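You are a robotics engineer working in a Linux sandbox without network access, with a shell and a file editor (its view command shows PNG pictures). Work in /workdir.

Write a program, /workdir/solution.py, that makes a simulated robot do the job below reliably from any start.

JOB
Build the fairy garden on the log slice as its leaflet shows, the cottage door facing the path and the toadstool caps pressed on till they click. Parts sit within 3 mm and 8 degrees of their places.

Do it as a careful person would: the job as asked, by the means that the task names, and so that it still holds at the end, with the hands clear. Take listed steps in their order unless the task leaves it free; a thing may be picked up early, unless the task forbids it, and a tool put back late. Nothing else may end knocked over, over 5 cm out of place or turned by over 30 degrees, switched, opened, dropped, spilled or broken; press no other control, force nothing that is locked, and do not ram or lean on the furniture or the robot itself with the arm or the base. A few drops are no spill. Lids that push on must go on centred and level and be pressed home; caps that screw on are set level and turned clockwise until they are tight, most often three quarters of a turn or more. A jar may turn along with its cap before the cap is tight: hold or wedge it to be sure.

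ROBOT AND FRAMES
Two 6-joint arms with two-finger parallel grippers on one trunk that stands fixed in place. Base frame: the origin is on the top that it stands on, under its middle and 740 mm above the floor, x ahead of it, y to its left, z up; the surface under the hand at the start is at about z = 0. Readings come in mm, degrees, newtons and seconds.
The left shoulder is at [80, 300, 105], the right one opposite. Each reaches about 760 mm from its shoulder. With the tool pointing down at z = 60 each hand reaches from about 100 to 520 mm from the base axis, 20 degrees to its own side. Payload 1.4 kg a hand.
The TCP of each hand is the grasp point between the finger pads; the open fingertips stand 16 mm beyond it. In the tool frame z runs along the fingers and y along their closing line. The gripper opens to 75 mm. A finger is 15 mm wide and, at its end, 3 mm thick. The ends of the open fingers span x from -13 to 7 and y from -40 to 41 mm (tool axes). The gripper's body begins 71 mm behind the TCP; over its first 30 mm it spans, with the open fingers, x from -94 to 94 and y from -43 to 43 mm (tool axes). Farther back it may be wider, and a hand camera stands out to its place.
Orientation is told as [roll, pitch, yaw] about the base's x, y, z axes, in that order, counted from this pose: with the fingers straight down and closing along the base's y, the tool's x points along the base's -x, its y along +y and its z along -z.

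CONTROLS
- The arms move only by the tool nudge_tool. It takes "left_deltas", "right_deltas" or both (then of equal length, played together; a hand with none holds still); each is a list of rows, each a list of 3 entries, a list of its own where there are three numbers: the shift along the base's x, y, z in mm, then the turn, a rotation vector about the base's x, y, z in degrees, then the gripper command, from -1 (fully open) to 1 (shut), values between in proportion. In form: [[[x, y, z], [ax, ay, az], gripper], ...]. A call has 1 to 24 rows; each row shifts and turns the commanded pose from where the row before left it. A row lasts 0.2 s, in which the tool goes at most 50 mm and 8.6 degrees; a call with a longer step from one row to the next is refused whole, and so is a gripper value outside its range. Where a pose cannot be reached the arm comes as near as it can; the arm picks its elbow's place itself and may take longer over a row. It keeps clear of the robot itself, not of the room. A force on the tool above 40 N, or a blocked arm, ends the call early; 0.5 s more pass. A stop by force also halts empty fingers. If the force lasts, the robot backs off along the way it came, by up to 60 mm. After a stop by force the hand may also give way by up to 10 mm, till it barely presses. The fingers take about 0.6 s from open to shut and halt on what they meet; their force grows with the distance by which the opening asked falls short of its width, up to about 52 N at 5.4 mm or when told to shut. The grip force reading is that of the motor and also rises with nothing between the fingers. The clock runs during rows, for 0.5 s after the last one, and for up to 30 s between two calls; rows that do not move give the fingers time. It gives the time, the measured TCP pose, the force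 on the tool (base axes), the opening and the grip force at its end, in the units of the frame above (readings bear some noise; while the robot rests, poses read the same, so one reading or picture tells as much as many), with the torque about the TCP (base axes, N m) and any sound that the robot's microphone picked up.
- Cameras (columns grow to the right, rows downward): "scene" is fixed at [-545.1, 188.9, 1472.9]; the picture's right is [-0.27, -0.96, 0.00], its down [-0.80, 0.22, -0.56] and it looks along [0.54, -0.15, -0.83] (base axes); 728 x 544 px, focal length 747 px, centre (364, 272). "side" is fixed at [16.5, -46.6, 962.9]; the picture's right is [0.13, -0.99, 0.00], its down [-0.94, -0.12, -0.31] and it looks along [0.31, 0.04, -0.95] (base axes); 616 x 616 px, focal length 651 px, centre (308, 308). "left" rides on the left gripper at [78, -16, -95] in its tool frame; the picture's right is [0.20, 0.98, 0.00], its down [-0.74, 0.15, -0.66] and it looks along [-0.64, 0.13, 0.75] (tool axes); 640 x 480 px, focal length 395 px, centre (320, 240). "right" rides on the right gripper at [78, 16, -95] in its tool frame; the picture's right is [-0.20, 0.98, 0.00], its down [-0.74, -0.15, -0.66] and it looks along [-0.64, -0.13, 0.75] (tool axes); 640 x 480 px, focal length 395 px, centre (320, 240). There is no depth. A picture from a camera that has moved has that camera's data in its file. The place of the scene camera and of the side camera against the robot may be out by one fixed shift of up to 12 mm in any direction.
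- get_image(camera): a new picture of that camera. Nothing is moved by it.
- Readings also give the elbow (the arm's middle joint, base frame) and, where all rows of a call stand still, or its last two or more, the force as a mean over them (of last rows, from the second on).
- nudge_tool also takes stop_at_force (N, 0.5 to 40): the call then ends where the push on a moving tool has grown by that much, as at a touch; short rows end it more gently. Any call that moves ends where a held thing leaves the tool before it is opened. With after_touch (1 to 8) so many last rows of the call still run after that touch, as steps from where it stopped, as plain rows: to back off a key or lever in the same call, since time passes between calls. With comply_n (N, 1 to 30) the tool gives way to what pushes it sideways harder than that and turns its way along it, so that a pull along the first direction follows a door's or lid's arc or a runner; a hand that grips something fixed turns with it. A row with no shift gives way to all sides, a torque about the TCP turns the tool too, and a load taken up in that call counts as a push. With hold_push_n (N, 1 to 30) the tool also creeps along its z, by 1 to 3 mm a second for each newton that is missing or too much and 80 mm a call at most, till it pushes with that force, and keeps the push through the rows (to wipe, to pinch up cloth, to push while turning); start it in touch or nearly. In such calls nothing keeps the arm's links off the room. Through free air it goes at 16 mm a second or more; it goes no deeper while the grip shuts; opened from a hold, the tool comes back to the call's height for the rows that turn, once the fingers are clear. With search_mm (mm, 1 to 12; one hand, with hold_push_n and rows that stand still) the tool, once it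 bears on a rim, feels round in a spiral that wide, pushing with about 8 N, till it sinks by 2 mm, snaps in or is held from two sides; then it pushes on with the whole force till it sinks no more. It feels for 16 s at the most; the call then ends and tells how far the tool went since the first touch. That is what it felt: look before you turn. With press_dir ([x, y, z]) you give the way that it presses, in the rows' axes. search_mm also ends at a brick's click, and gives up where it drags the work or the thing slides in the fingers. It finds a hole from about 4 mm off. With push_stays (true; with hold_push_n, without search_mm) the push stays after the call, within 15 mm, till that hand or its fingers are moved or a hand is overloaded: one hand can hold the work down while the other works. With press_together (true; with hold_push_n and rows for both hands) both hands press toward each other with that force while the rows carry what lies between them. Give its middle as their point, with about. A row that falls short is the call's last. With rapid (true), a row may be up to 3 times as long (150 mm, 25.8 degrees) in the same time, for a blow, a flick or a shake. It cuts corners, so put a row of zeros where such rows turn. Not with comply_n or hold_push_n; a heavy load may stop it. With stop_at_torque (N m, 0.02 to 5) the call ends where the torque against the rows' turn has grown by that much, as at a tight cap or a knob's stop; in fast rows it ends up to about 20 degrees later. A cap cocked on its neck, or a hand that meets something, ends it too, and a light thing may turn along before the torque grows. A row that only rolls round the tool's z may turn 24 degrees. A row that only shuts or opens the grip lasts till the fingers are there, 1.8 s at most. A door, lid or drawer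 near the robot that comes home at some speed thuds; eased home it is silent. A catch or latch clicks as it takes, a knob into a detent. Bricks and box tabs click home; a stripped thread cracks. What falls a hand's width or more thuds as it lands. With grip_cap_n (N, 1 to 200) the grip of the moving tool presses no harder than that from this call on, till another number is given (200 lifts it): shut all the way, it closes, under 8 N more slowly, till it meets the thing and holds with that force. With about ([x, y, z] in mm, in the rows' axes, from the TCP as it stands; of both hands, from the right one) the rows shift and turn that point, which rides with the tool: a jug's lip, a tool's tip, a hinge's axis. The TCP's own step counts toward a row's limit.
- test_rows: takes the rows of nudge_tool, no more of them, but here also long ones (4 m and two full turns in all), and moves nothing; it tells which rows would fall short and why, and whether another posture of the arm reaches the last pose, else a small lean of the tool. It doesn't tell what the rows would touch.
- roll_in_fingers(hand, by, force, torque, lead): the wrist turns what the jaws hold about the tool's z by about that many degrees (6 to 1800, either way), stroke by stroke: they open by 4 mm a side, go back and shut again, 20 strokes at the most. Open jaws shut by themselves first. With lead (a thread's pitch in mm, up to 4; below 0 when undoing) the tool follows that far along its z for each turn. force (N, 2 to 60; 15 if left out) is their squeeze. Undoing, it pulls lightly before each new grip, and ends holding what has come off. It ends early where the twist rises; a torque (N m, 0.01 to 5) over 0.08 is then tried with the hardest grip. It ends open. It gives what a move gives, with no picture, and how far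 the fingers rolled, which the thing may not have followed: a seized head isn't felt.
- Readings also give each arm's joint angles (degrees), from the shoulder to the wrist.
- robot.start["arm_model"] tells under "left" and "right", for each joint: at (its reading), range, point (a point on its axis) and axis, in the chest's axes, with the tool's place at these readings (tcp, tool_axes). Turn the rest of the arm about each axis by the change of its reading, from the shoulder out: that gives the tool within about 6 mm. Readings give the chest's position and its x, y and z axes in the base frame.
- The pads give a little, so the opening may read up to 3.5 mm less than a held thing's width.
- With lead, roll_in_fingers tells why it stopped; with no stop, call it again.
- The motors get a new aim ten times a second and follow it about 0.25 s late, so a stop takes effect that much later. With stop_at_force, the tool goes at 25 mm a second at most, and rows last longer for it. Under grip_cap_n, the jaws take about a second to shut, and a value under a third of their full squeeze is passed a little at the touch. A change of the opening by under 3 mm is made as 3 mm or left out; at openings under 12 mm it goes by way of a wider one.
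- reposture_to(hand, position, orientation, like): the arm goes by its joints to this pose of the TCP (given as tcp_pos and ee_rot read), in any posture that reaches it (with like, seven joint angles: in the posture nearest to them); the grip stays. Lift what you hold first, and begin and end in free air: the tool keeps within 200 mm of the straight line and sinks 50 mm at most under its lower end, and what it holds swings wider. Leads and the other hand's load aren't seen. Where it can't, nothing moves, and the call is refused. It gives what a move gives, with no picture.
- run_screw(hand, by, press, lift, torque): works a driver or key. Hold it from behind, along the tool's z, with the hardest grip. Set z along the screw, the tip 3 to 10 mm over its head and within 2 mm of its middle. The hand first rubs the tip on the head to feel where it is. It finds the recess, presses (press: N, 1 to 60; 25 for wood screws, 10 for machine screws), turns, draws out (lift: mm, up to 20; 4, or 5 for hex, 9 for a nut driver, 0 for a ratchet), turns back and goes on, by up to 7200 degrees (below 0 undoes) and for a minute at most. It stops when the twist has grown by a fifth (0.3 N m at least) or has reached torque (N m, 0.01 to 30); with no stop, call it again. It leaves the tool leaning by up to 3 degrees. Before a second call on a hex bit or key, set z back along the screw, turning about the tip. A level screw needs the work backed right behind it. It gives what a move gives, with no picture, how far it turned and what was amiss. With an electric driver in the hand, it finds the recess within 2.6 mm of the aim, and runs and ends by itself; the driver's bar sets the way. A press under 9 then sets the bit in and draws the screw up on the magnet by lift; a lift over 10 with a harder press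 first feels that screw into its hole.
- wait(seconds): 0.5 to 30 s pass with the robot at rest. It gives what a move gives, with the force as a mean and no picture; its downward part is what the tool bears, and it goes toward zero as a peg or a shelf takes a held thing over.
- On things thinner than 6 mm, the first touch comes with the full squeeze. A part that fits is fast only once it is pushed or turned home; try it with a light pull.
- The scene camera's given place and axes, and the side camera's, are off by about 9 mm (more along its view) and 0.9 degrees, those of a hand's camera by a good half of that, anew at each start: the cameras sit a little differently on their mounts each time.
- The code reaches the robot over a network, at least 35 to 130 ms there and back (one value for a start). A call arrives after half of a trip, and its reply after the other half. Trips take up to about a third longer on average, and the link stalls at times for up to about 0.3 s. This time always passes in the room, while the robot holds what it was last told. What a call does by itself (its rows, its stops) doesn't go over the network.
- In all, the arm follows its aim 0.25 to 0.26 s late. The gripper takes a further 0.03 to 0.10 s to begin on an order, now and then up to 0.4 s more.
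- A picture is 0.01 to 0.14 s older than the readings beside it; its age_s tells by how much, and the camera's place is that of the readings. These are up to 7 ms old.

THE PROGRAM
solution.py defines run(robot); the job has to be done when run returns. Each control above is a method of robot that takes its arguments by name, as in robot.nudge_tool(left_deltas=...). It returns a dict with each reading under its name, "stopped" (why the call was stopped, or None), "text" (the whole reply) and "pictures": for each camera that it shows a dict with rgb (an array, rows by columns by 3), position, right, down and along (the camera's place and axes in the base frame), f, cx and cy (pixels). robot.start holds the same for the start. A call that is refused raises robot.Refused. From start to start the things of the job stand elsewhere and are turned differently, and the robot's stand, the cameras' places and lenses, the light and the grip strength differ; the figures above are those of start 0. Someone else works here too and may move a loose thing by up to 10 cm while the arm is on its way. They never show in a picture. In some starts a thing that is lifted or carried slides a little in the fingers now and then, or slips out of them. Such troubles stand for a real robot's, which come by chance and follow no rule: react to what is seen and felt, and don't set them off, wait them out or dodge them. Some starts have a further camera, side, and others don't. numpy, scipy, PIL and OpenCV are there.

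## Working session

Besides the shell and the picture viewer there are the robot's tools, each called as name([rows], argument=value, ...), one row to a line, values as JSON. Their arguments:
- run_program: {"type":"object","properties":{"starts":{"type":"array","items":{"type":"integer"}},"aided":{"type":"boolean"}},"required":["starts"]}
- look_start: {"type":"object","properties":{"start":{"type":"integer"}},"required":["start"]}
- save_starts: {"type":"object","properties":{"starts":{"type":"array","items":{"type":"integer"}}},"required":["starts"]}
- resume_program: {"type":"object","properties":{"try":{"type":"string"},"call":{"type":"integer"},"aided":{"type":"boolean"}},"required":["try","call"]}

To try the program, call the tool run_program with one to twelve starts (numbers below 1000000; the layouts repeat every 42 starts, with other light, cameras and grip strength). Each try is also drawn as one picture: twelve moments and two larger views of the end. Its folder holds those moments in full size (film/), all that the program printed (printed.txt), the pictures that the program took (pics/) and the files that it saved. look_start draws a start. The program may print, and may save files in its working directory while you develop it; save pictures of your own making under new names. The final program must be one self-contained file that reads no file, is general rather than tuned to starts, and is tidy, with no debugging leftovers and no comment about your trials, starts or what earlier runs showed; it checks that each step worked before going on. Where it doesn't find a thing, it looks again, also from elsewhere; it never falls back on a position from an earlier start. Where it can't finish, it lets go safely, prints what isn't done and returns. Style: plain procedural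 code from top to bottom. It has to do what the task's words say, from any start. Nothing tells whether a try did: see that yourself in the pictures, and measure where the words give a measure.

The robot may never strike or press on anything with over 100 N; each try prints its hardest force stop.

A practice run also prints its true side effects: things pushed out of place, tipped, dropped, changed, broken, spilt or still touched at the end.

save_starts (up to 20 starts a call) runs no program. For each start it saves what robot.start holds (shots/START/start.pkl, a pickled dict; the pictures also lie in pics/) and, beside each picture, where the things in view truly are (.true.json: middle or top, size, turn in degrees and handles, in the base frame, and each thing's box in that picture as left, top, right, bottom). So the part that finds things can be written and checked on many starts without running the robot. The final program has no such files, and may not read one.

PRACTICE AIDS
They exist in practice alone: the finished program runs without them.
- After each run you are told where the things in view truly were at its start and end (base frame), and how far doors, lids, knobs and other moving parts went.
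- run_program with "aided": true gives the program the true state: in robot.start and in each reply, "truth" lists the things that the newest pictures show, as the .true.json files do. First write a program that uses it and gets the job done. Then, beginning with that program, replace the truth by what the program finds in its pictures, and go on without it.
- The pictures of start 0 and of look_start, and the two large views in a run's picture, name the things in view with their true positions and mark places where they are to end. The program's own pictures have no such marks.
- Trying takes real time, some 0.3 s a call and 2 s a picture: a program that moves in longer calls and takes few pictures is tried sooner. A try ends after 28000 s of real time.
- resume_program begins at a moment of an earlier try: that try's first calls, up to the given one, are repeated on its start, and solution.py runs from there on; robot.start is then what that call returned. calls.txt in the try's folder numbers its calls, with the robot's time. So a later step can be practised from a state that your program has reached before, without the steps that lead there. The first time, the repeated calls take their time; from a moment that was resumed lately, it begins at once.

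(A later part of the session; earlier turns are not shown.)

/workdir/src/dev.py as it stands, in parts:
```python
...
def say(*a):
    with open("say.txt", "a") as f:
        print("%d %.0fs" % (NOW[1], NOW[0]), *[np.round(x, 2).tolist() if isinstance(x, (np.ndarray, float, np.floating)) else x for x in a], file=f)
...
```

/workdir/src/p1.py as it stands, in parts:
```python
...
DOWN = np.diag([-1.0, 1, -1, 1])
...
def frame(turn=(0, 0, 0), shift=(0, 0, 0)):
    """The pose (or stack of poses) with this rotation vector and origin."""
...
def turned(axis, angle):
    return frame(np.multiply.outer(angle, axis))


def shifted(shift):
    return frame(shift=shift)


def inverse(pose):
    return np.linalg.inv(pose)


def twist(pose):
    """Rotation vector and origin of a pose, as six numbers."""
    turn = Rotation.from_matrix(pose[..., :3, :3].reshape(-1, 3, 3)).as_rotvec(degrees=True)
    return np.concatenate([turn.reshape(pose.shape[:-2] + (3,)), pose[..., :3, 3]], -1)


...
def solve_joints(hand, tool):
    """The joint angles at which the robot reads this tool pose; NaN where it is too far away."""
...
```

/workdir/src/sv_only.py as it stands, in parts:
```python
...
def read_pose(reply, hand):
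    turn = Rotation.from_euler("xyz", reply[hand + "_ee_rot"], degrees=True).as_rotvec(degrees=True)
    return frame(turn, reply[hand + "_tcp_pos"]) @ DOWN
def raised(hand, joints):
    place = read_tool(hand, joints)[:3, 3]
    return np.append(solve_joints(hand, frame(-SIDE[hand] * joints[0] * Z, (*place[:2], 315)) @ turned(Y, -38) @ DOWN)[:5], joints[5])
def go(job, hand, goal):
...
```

```bash
cd /workdir; cat > src/x1.py <<'E'
def run(robot):
    job = {"robot": robot, "reply": robot.start}
    hand="right"; rng=np.random.default_rng(0)
    go(job, hand, raised(hand, solve_joints(hand, read_pose(job["reply"], hand))))
    def rel(*S):
        job["reply"]=robot.nudge_tool(**{hand+"_deltas":[[list(map(float,s[3:])),list(map(float,s[:3])),-1] for s in S]})
    def err(T):
        P=read_pose(job["reply"],hand); return np.r_[twist(T@inverse(P))[:3],T[:3,3]-P[:3,3]]
    O=np.zeros(6); U=np.r_[0,0,0,0,0,1.]
    for yaw in (20,-50):
        T0=frame(yaw*Z,(330,-150,130))@turned(Y,-12)@DOWN
        go(job,hand,solve_joints(hand,T0)); job["reply"]=robot.wait(seconds=1.5)
        for mode in "ABC":
            for k in range(5):
                T=shifted(np.r_[rng.uniform(-3,3,2),0])@T0; L=[]
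                for i in range(4):
                    e=err(T)
                    if mode=="A": rel(e/2,e/2,O)
                    if mode=="B": rel(e/2+4*U,e/2+4*U,O,-3*U,-3*U,-2*U,O)
                    if mode=="C": S=np.r_[0,0,0,-2,4,0.]; rel(e/2+4*U+S,e/2+4*U+S,O,-3*U-S,-3*U-S*.7,-2*U-S*.3,O)
                    L.append(err(T)[3:].round(1).tolist())
                a=err(T); job["reply"]=robot.wait(seconds=0.5); b=err(T); rel(*[-2*U]*3,O); c=err(T); rel(*[-2*U]*4,O); d=err(T); rel(*[3.5*U]*4,O)
                say(mode,*L,"|",(b-a)[3:].round(1),(c-b)[3:].round(1),(d-b)[3:].round(1),a[:3].round(1))
E
cat src/p1.py src/sv_only.py src/x1.py src/dev.py > solution.py
```

```text
(no output)
```

run_program(starts=[3,45])

```text
start 3: the program ran to its end; ended at 378 s after 245 calls; force stops 0; side effects: none; picture: runs/013_start3/film.png
truly, at the start (base frame, mm): log slice middle [304.0, -253.0, 23.0], turned -94.0 degrees; fairy cottage middle [132.0, -374.0, 30.0], turned -104.0 degrees; cottage roof middle [100.0, -620.0, 19.0], turned 9.0 degrees; chimney pot middle [297.0, -8.0, 17.0], turned 93.0 degrees; toy lantern middle [118.0, 55.0, 49.0], turned -87.0 degrees; toadstool stem middle [427.0, -21.0, 24.0], turned 82.0 degrees; toadstool stem middle [390.0, -52.0, 24.0], turned 0.0 degrees; toadstool stem middle [292.0, -79.0, 24.0], turned 39.0 degrees; picket fence middle [305.0, -534.0, 31.0], turned -86.0 degrees; picket fence middle [349.0, -531.0, 31.0], turned -86.0 degrees; rose arch middle [393.0, -528.0, 50.0], turned -86.0 degrees; toadstool cap middle [502.0, 65.0, 10.0], turned -152.0 degrees; toadstool cap middle [353.0, 192.0, 10.0], turned -133.0 degrees; toadstool cap middle [247.0, 202.0, 10.0], turned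 87.0 degrees; handle bar middle [382.0, 390.0, 32.0], turned -84.0 degrees; thumb nut middle [292.0, 370.0, 7.0], turned -90.0 degrees
truly, at the end (base frame, mm): log slice middle [304.0, -253.0, 23.0], turned -94.0 degrees; fairy cottage middle [132.0, -374.0, 30.0], turned -104.0 degrees; cottage roof middle [100.0, -620.0, 19.0], turned 9.0 degrees; chimney pot middle [297.0, -8.0, 17.0], turned 93.0 degrees; toy lantern middle [118.0, 55.0, 49.0], turned -87.0 degrees; toadstool stem middle [427.0, -21.0, 24.0], turned 82.0 degrees; toadstool stem middle [390.0, -52.0, 24.0], turned 0.0 degrees; toadstool stem middle [292.0, -79.0, 24.0], turned 39.0 degrees; picket fence middle [305.0, -534.0, 31.0], turned -86.0 degrees; picket fence middle [349.0, -531.0, 31.0], turned -86.0 degrees; rose arch middle [393.0, -528.0, 50.0], turned -86.0 degrees; toadstool cap middle [502.0, 65.0, 10.0], turned -152.0 degrees; toadstool cap middle [353.0, 192.0, 10.0], turned -133.0 degrees; toadstool cap middle [247.0, 202.0, 10.0], turned 87.0 degrees; handle bar middle [382.0, 390.0, 32.0], turned -84.0 degrees; thumb nut middle [292.0, 370.0, 7.0], turned -90.0 degrees

start 45: the program ran to its end; ended at 385 s after 245 calls; force stops 0; side effects: none; picture: runs/013_start45/film.png
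truly, at the start (base frame, mm): log slice middle [304.0, -253.0, 23.0], turned -94.0 degrees; fairy cottage middle [132.0, -374.0, 30.0], turned -104.0 degrees; cottage roof middle [100.0, -620.0, 19.0], turned 9.0 degrees; chimney pot middle [297.0, -8.0, 17.0], turned 93.0 degrees; toy lantern middle [118.0, 55.0, 49.0], turned -87.0 degrees; toadstool stem middle [427.0, -21.0, 24.0], turned 82.0 degrees; toadstool stem middle [390.0, -52.0, 24.0], turned 0.0 degrees; toadstool stem middle [292.0, -79.0, 24.0], turned 39.0 degrees; picket fence middle [305.0, -534.0, 31.0], turned -86.0 degrees; picket fence middle [349.0, -531.0, 31.0], turned -86.0 degrees; rose arch middle [393.0, -528.0, 50.0], turned -86.0 degrees; toadstool cap middle [502.0, 65.0, 10.0], turned -152.0 degrees; toadstool cap middle [353.0, 192.0, 10.0], turned -133.0 degrees; toadstool cap middle [247.0, 202.0, 10.0], turned 87.0 degrees; handle bar middle [382.0, 390.0, 32.0], turned -84.0 degrees; thumb nut middle [292.0, 370.0, 7.0], turned -90.0 degrees
truly, at the end (base frame, mm): log slice middle [304.0, -253.0, 23.0], turned -94.0 degrees; fairy cottage middle [132.0, -374.0, 30.0], turned -104.0 degrees; cottage roof middle [100.0, -620.0, 19.0], turned 9.0 degrees; chimney pot middle [297.0, -8.0, 17.0], turned 93.0 degrees; toy lantern middle [118.0, 55.0, 49.0], turned -87.0 degrees; toadstool stem middle [427.0, -21.0, 24.0], turned 82.0 degrees; toadstool stem middle [390.0, -52.0, 24.0], turned 0.0 degrees; toadstool stem middle [292.0, -79.0, 24.0], turned 39.0 degrees; picket fence middle [305.0, -534.0, 31.0], turned -86.0 degrees; picket fence middle [349.0, -531.0, 31.0], turned -86.0 degrees; rose arch middle [393.0, -528.0, 50.0], turned -86.0 degrees; toadstool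 cap middle [502.0, 65.0, 10.0], turned -152.0 degrees; toadstool cap middle [353.0, 192.0, 10.0], turned -133.0 degrees; toadstool cap middle [247.0, 202.0, 10.0], turned 87.0 degrees; handle bar middle [382.0, 390.0, 32.0], turned -84.0 degrees; thumb nut middle [292.0, 370.0, 7.0], turned -90.0 degrees
```

```bash
cd /workdir; cat runs/013_start3/say.txt | cut -d' ' -f3- | tr -d ','; echo; cat runs/013_start45/say.txt | cut -d' ' -f3- | tr -d ',' | head -15
```

```text
A [-0.3 -0.4 0.2] [-0.3 0.0 1.8] [-0.6 0.5 0.6] [-0.1 -0.3 0.6] | [0.0 0.0 0.0] [0.4 0.1 4.6] [0.4 0.0 13.3] [-0.1 -0.2 0.2]
A [-2.2 -0.7 -1.1] [2.0 0.9 0.9] [0.2 0.7 -0.2] [0.0 -0.4 -1.4] | [0.0 0.0 0.0] [-0.3 0.2 6.5] [-0.5 -0.2 13.5] [-0.1 0.2 -0.2]
A [0.2 0.6 -1.9] [-0.0 -0.5 -0.8] [0.2 -0.0 0.0] [-0.8 -0.7 1.3] | [0.0 0.0 0.0] [0.4 0.3 6.3] [0.6 0.5 13.9] [0.2 0.1 0.1]
A [-0.4 -0.7 1.2] [0.7 0.4 -0.5] [0.1 -0.1 -1.1] [-0.8 -0.7 -0.5] | [0.0 0.0 0.0] [0.4 0.4 6.2] [0.4 0.8 13.6] [-0.1 0.3 0.0]
A [-0.2 0.5 -0.6] [-0.0 0.1 -0.6] [0.7 0.0 0.0] [0.2 -0.2 -0.1] | [0.0 -0.1 0.0] [-0.3 0.3 5.8] [-0.6 -0.1 12.4] [0.1 -0.2 0.2]
B [0.1 0.4 -1.0] [-0.7 -0.3 -0.5] [0.3 -0.8 -1.2] [-0.1 0.2 0.0] | [-0.2 0.5 -0.1] [-0.1 0.1 6.3] [0.6 0.0 14.0] [0.2 0.1 -0.2]
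B [0.0 0.2 -1.8] [-0.9 0.5 0.8] [0.2 -0.4 -0.6] [-0.2 -0.2 -0.2] | [0.0 0.0 0.0] [-0.1 0.7 6.9] [0.3 -0.2 14.8] [0.1 0.1 0.0]
B [-0.1 0.3 -2.2] [-0.2 0.4 0.7] [0.2 -0.2 -0.2] [-0.2 0.1 -1.0] | [0.1 0.1 0.0] [0.3 0.0 6.0] [0.5 0.1 14.4] [-0.0 0.1 0.0]
B [-0.7 0.4 -2.6] [0.8 -0.3 0.8] [0.5 -0.3 0.3] [-0.6 -0.1 0.7] | [0.0 0.1 0.0] [-0.1 0.0 5.7] [0.6 -0.3 14.2] [-0.1 0.1 0.1]
B [-0.2 1.1 -1.2] [0.3 -0.2 0.1] [-0.2 0.3 -1.2] [0.4 -0.6 0.3] | [0.0 0.0 0.0] [0.5 0.1 6.2] [-0.3 -0.5 13.4] [-0.1 -0.0 -0.2]
C [-0.3 -1.0 -1.7] [-0.3 -0.3 -0.6] [1.1 0.4 1.2] [-0.7 -0.3 -1.8] | [0.0 0.0 0.0] [0.5 0.1 7.2] [0.4 0.1 15.4] [-0.2 0.0 0.1]
C [0.5 -0.9 -2.9] [-0.9 0.4 0.8] [0.4 0.3 0.4] [0.1 -0.1 0.3] | [0.0 0.0 0.0] [-0.1 0.0 5.2] [-0.4 0.6 13.6] [0.1 -0.1 0.1]
C [0.2 0.6 -0.2] [0.1 -0.4 0.0] [-0.6 0.2 -0.3] [0.9 -0.5 -0.1] | [0.0 0.0 0.0] [-0.2 0.7 6.4] [-0.3 1.1 14.4] [0.1 0.1 0.0]
C [0.4 -1.4 -3.3] [-0.1 0.3 1.2] [1.3 0.3 1.2] [-1.1 0.5 -2.0] | [0.0 0.0 0.0] [-0.1 0.6 6.5] [0.2 0.3 15.0] [-0.0 0.1 0.1]
C [-0.2 -1.0 -0.4] [0.2 0.9 -0.4] [-0.2 -0.2 -0.3] [-0.2 -0.9 -0.8] | [0.0 0.1 0.0] [-0.1 0.0 5.7] [0.2 0.0 14.2] [-0.0 0.1 -0.4]
A [0.4 -0.6 -0.6] [-0.5 0.6 -0.5] [-0.4 0.3 -0.6] [-0.1 -0.1 0.6] | [0.0 0.0 0.0] [0.2 0.3 6.7] [0.0 -0.1 14.2] [-0.0 -0.1 -0.2]
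A [-0.7 0.7 0.5] [-0.5 -0.4 -0.9] [0.4 -0.4 -0.7] [0.1 -0.2 0.3] | [0.0 0.0 0.0] [-0.3 0.2 5.1] [0.1 -0.1 12.3] [0.0 0.3 0.2]
A [0.7 0.5 -0.8] [0.8 0.2 -1.1] [-0.8 -0.3 -0.3] [-0.0 0.1 0.2] | [0.0 0.0 0.1] [0.0 0.0 5.8] [0.3 -0.3 14.1] [-0.0 -0.1 0.1]
A [-0.5 0.8 -1.9] [-0.5 -0.2 -1.6] [0.1 -0.1 1.7] [0.4 -0.2 1.0] | [-0.1 0.0 -0.1] [-0.4 -0.2 4.7] [-0.1 -0.2 13.4] [0.2 0.1 -0.1]
A [0.7 -0.2 0.1] [0.2 0.0 0.0] [0.2 0.0 -0.2] [-1.0 0.6 0.0] | [-0.2 -0.6 -0.2] [-0.2 -0.4 4.9] [-0.4 -0.4 13.0] [0.1 -0.3 0.1]
B [-0.2 0.3 -0.1] [0.1 0.3 0.4] [0.0 -0.1 -0.4] [0.3 -0.3 -1.2] | [-0.1 0.1 0.1] [0.4 0.5 6.4] [0.1 0.3 14.1] [0.1 0.1 0.1]
B [-0.0 -0.2 -1.7] [-0.5 0.2 -0.3] [0.6 0.4 0.9] [-0.5 -0.4 -0.5] | [0.0 0.1 0.0] [0.2 0.0 7.0] [0.4 -0.1 14.3] [0.0 0.1 -0.2]
B [0.3 0.6 -1.1] [-0.1 -0.1 -1.6] [0.0 0.0 0.6] [-0.6 -0.5 -0.5] | [0.0 0.0 0.1] [0.8 0.1 6.6] [0.8 0.2 14.3] [0.1 -0.1 -0.2]
B [0.3 0.1 0.6] [-0.0 -0.1 -0.9] [-0.2 -0.1 1.2] [-0.5 0.1 -1.2] | [0.3 -0.5 0.0] [0.2 0.2 6.3] [1.1 0.4 14.8] [-0.3 0.0 0.2]
B [-0.1 0.5 -1.9] [0.6 -0.2 -0.1] [-0.3 -0.2 -1.3] [-0.3 -0.0 2.2] | [0.0 0.0 0.0] [0.2 0.3 6.4] [0.4 0.2 13.5] [0.0 0.1 -0.1]
C [-1.2 -0.8 -2.2] [0.7 -1.1 0.4] [0.1 0.1 -0.4] [0.0 -0.4 0.8] | [0.0 0.0 0.0] [-0.2 0.1 6.5] [0.0 0.1 13.1] [0.2 0.1 -0.1]
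C [0.7 -0.6 -2.8] [-0.6 0.8 -0.4] [0.9 -0.8 1.1] [-0.6 -0.3 0.0] | [0.0 0.0 0.0] [0.2 1.0 5.8] [0.1 1.0 13.2] [-0.1 0.1 0.1]
C [1.2 -0.7 -1.2] [-0.6 -0.5 -1.4] [-0.4 0.3 1.0] [0.5 -1.0 -1.1] | [0.0 0.1 0.1] [-0.5 0.2 6.6] [0.3 0.7 15.0] [0.2 0.1 -0.0]
C [-0.2 -0.0 -1.6] [0.7 0.8 0.6] [-0.8 -0.5 -0.7] [-0.1 -0.1 1.1] | [0.1 0.1 0.0] [0.6 0.1 5.7] [0.2 -0.3 13.5] [0.2 0.1 0.0]
C [-0.4 0.1 -0.5] [0.4 -0.3 -0.4] [-0.0 -0.3 -0.2] [-0.2 -0.3 -0.7] | [0.0 0.0 0.0] [-0.3 0.3 5.4] [-0.3 0.8 13.6] [-0.1 0.1 -0.2]
cpu 1.34

A [0.4 -0.2 -0.2] [-0.7 -0.3 0.6] [-0.7 -0.3 -0.2] [-0.3 0.7 0.9] | [0.0 0.0 0.0] [0.6 -0.2 5.7] [1.0 0.1 13.8] [0.3 0.1 0.1]
A [-1.1 -0.0 -1.3] [1.1 0.3 -1.1] [0.6 0.4 -0.8] [-0.9 -0.5 -0.2] | [0.0 0.0 0.0] [-0.4 0.1 5.6] [0.1 -0.1 13.3] [-0.2 0.2 -0.0]
A [-0.4 1.3 -1.1] [0.3 -0.2 -0.9] [0.4 -0.3 1.0] [0.2 -0.4 0.8] | [0.0 0.0 0.0] [0.2 0.0 5.0] [-0.3 0.3 12.9] [0.3 0.0 0.1]
A [-1.0 -0.9 0.5] [0.6 0.7 0.2] [0.6 -0.5 -0.9] [0.2 -0.0 -0.3] | [0.0 0.0 0.0] [-0.4 -0.3 3.7] [-0.7 -0.1 11.6] [-0.0 -0.2 0.1]
A [-0.0 0.3 0.1] [-0.0 0.3 0.1] [-0.1 -0.4 0.0] [0.2 -0.4 0.0] | [-0.1 0.0 0.0] [0.0 0.3 4.2] [0.0 0.1 12.8] [-0.0 0.1 -0.2]
B [0.8 -0.3 -1.3] [-0.7 -0.5 0.3] [0.5 0.1 0.0] [-0.2 -0.2 -0.6] | [0.0 0.1 0.1] [0.0 0.4 5.5] [0.8 0.6 14.8] [-0.3 -0.0 -0.1]
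B [0.1 -0.5 -2.4] [0.0 -0.4 0.3] [-0.2 -0.1 0.0] [0.3 -0.3 -0.1] | [0.0 0.0 0.0] [-0.1 0.4 6.2] [-0.1 0.2 13.7] [-0.2 -0.2 0.1]
B [-0.1 0.5 -1.7] [0.2 -0.3 0.5] [0.4 -0.2 0.6] [-0.5 -0.1 -0.8] | [0.0 0.0 0.0] [1.0 0.6 6.6] [0.5 0.0 14.2] [0.1 0.1 0.1]
B [-0.5 1.1 -2.1] [0.5 0.1 0.1] [-0.3 -0.3 0.1] [0.3 -0.2 0.3] | [0.0 0.0 0.0] [0.1 -0.1 6.0] [0.2 0.2 13.7] [0.0 -0.1 0.0]
B [0.3 0.1 -0.5] [-0.3 -0.1 0.6] [-0.3 0.0 -0.1] [0.3 -0.2 0.1] | [0.0 0.1 0.0] [0.1 0.1 5.9] [0.2 0.0 13.8] [-0.0 0.1 0.0]
C [-0.1 -0.9 -1.9] [-0.2 -0.2 -1.3] [1.0 -0.1 0.6] [-0.3 -0.3 0.3] | [0.0 0.0 0.0] [-0.7 0.7 5.0] [0.1 0.6 13.5] [-0.0 0.1 0.0]
C [-0.1 -0.5 -3.0] [-0.3 0.3 1.1] [-0.5 -0.2 1.0] [0.3 -0.3 -0.3] | [0.0 0.0 0.0] [0.4 1.1 7.3] [0.7 0.8 14.4] [-0.0 -0.0 0.0]
C [-0.0 0.3 -1.5] [-0.4 -0.4 -0.1] [-0.1 0.0 -0.2] [0.3 -0.1 -0.4] | [0.0 0.0 0.0] [-0.1 0.0 5.0] [0.2 0.4 13.9] [0.1 -0.1 -0.4]
C [-0.3 -0.8 -2.4] [-0.1 0.5 0.5] [0.3 -0.3 1.3] [-0.3 0.5 0.0] | [0.0 0.0 0.0] [0.5 -0.3 5.0] [0.6 0.0 12.9] [-0.1 0.1 -0.1]
C [0.0 -1.2 -1.5] [0.1 0.3 -0.1] [-0.8 0.6 -0.9] [0.7 -0.6 1.1] | [0.0 0.0 0.0] [-0.2 0.3 5.5] [-0.3 0.7 13.2] [0.0 -0.1 0.0]
```

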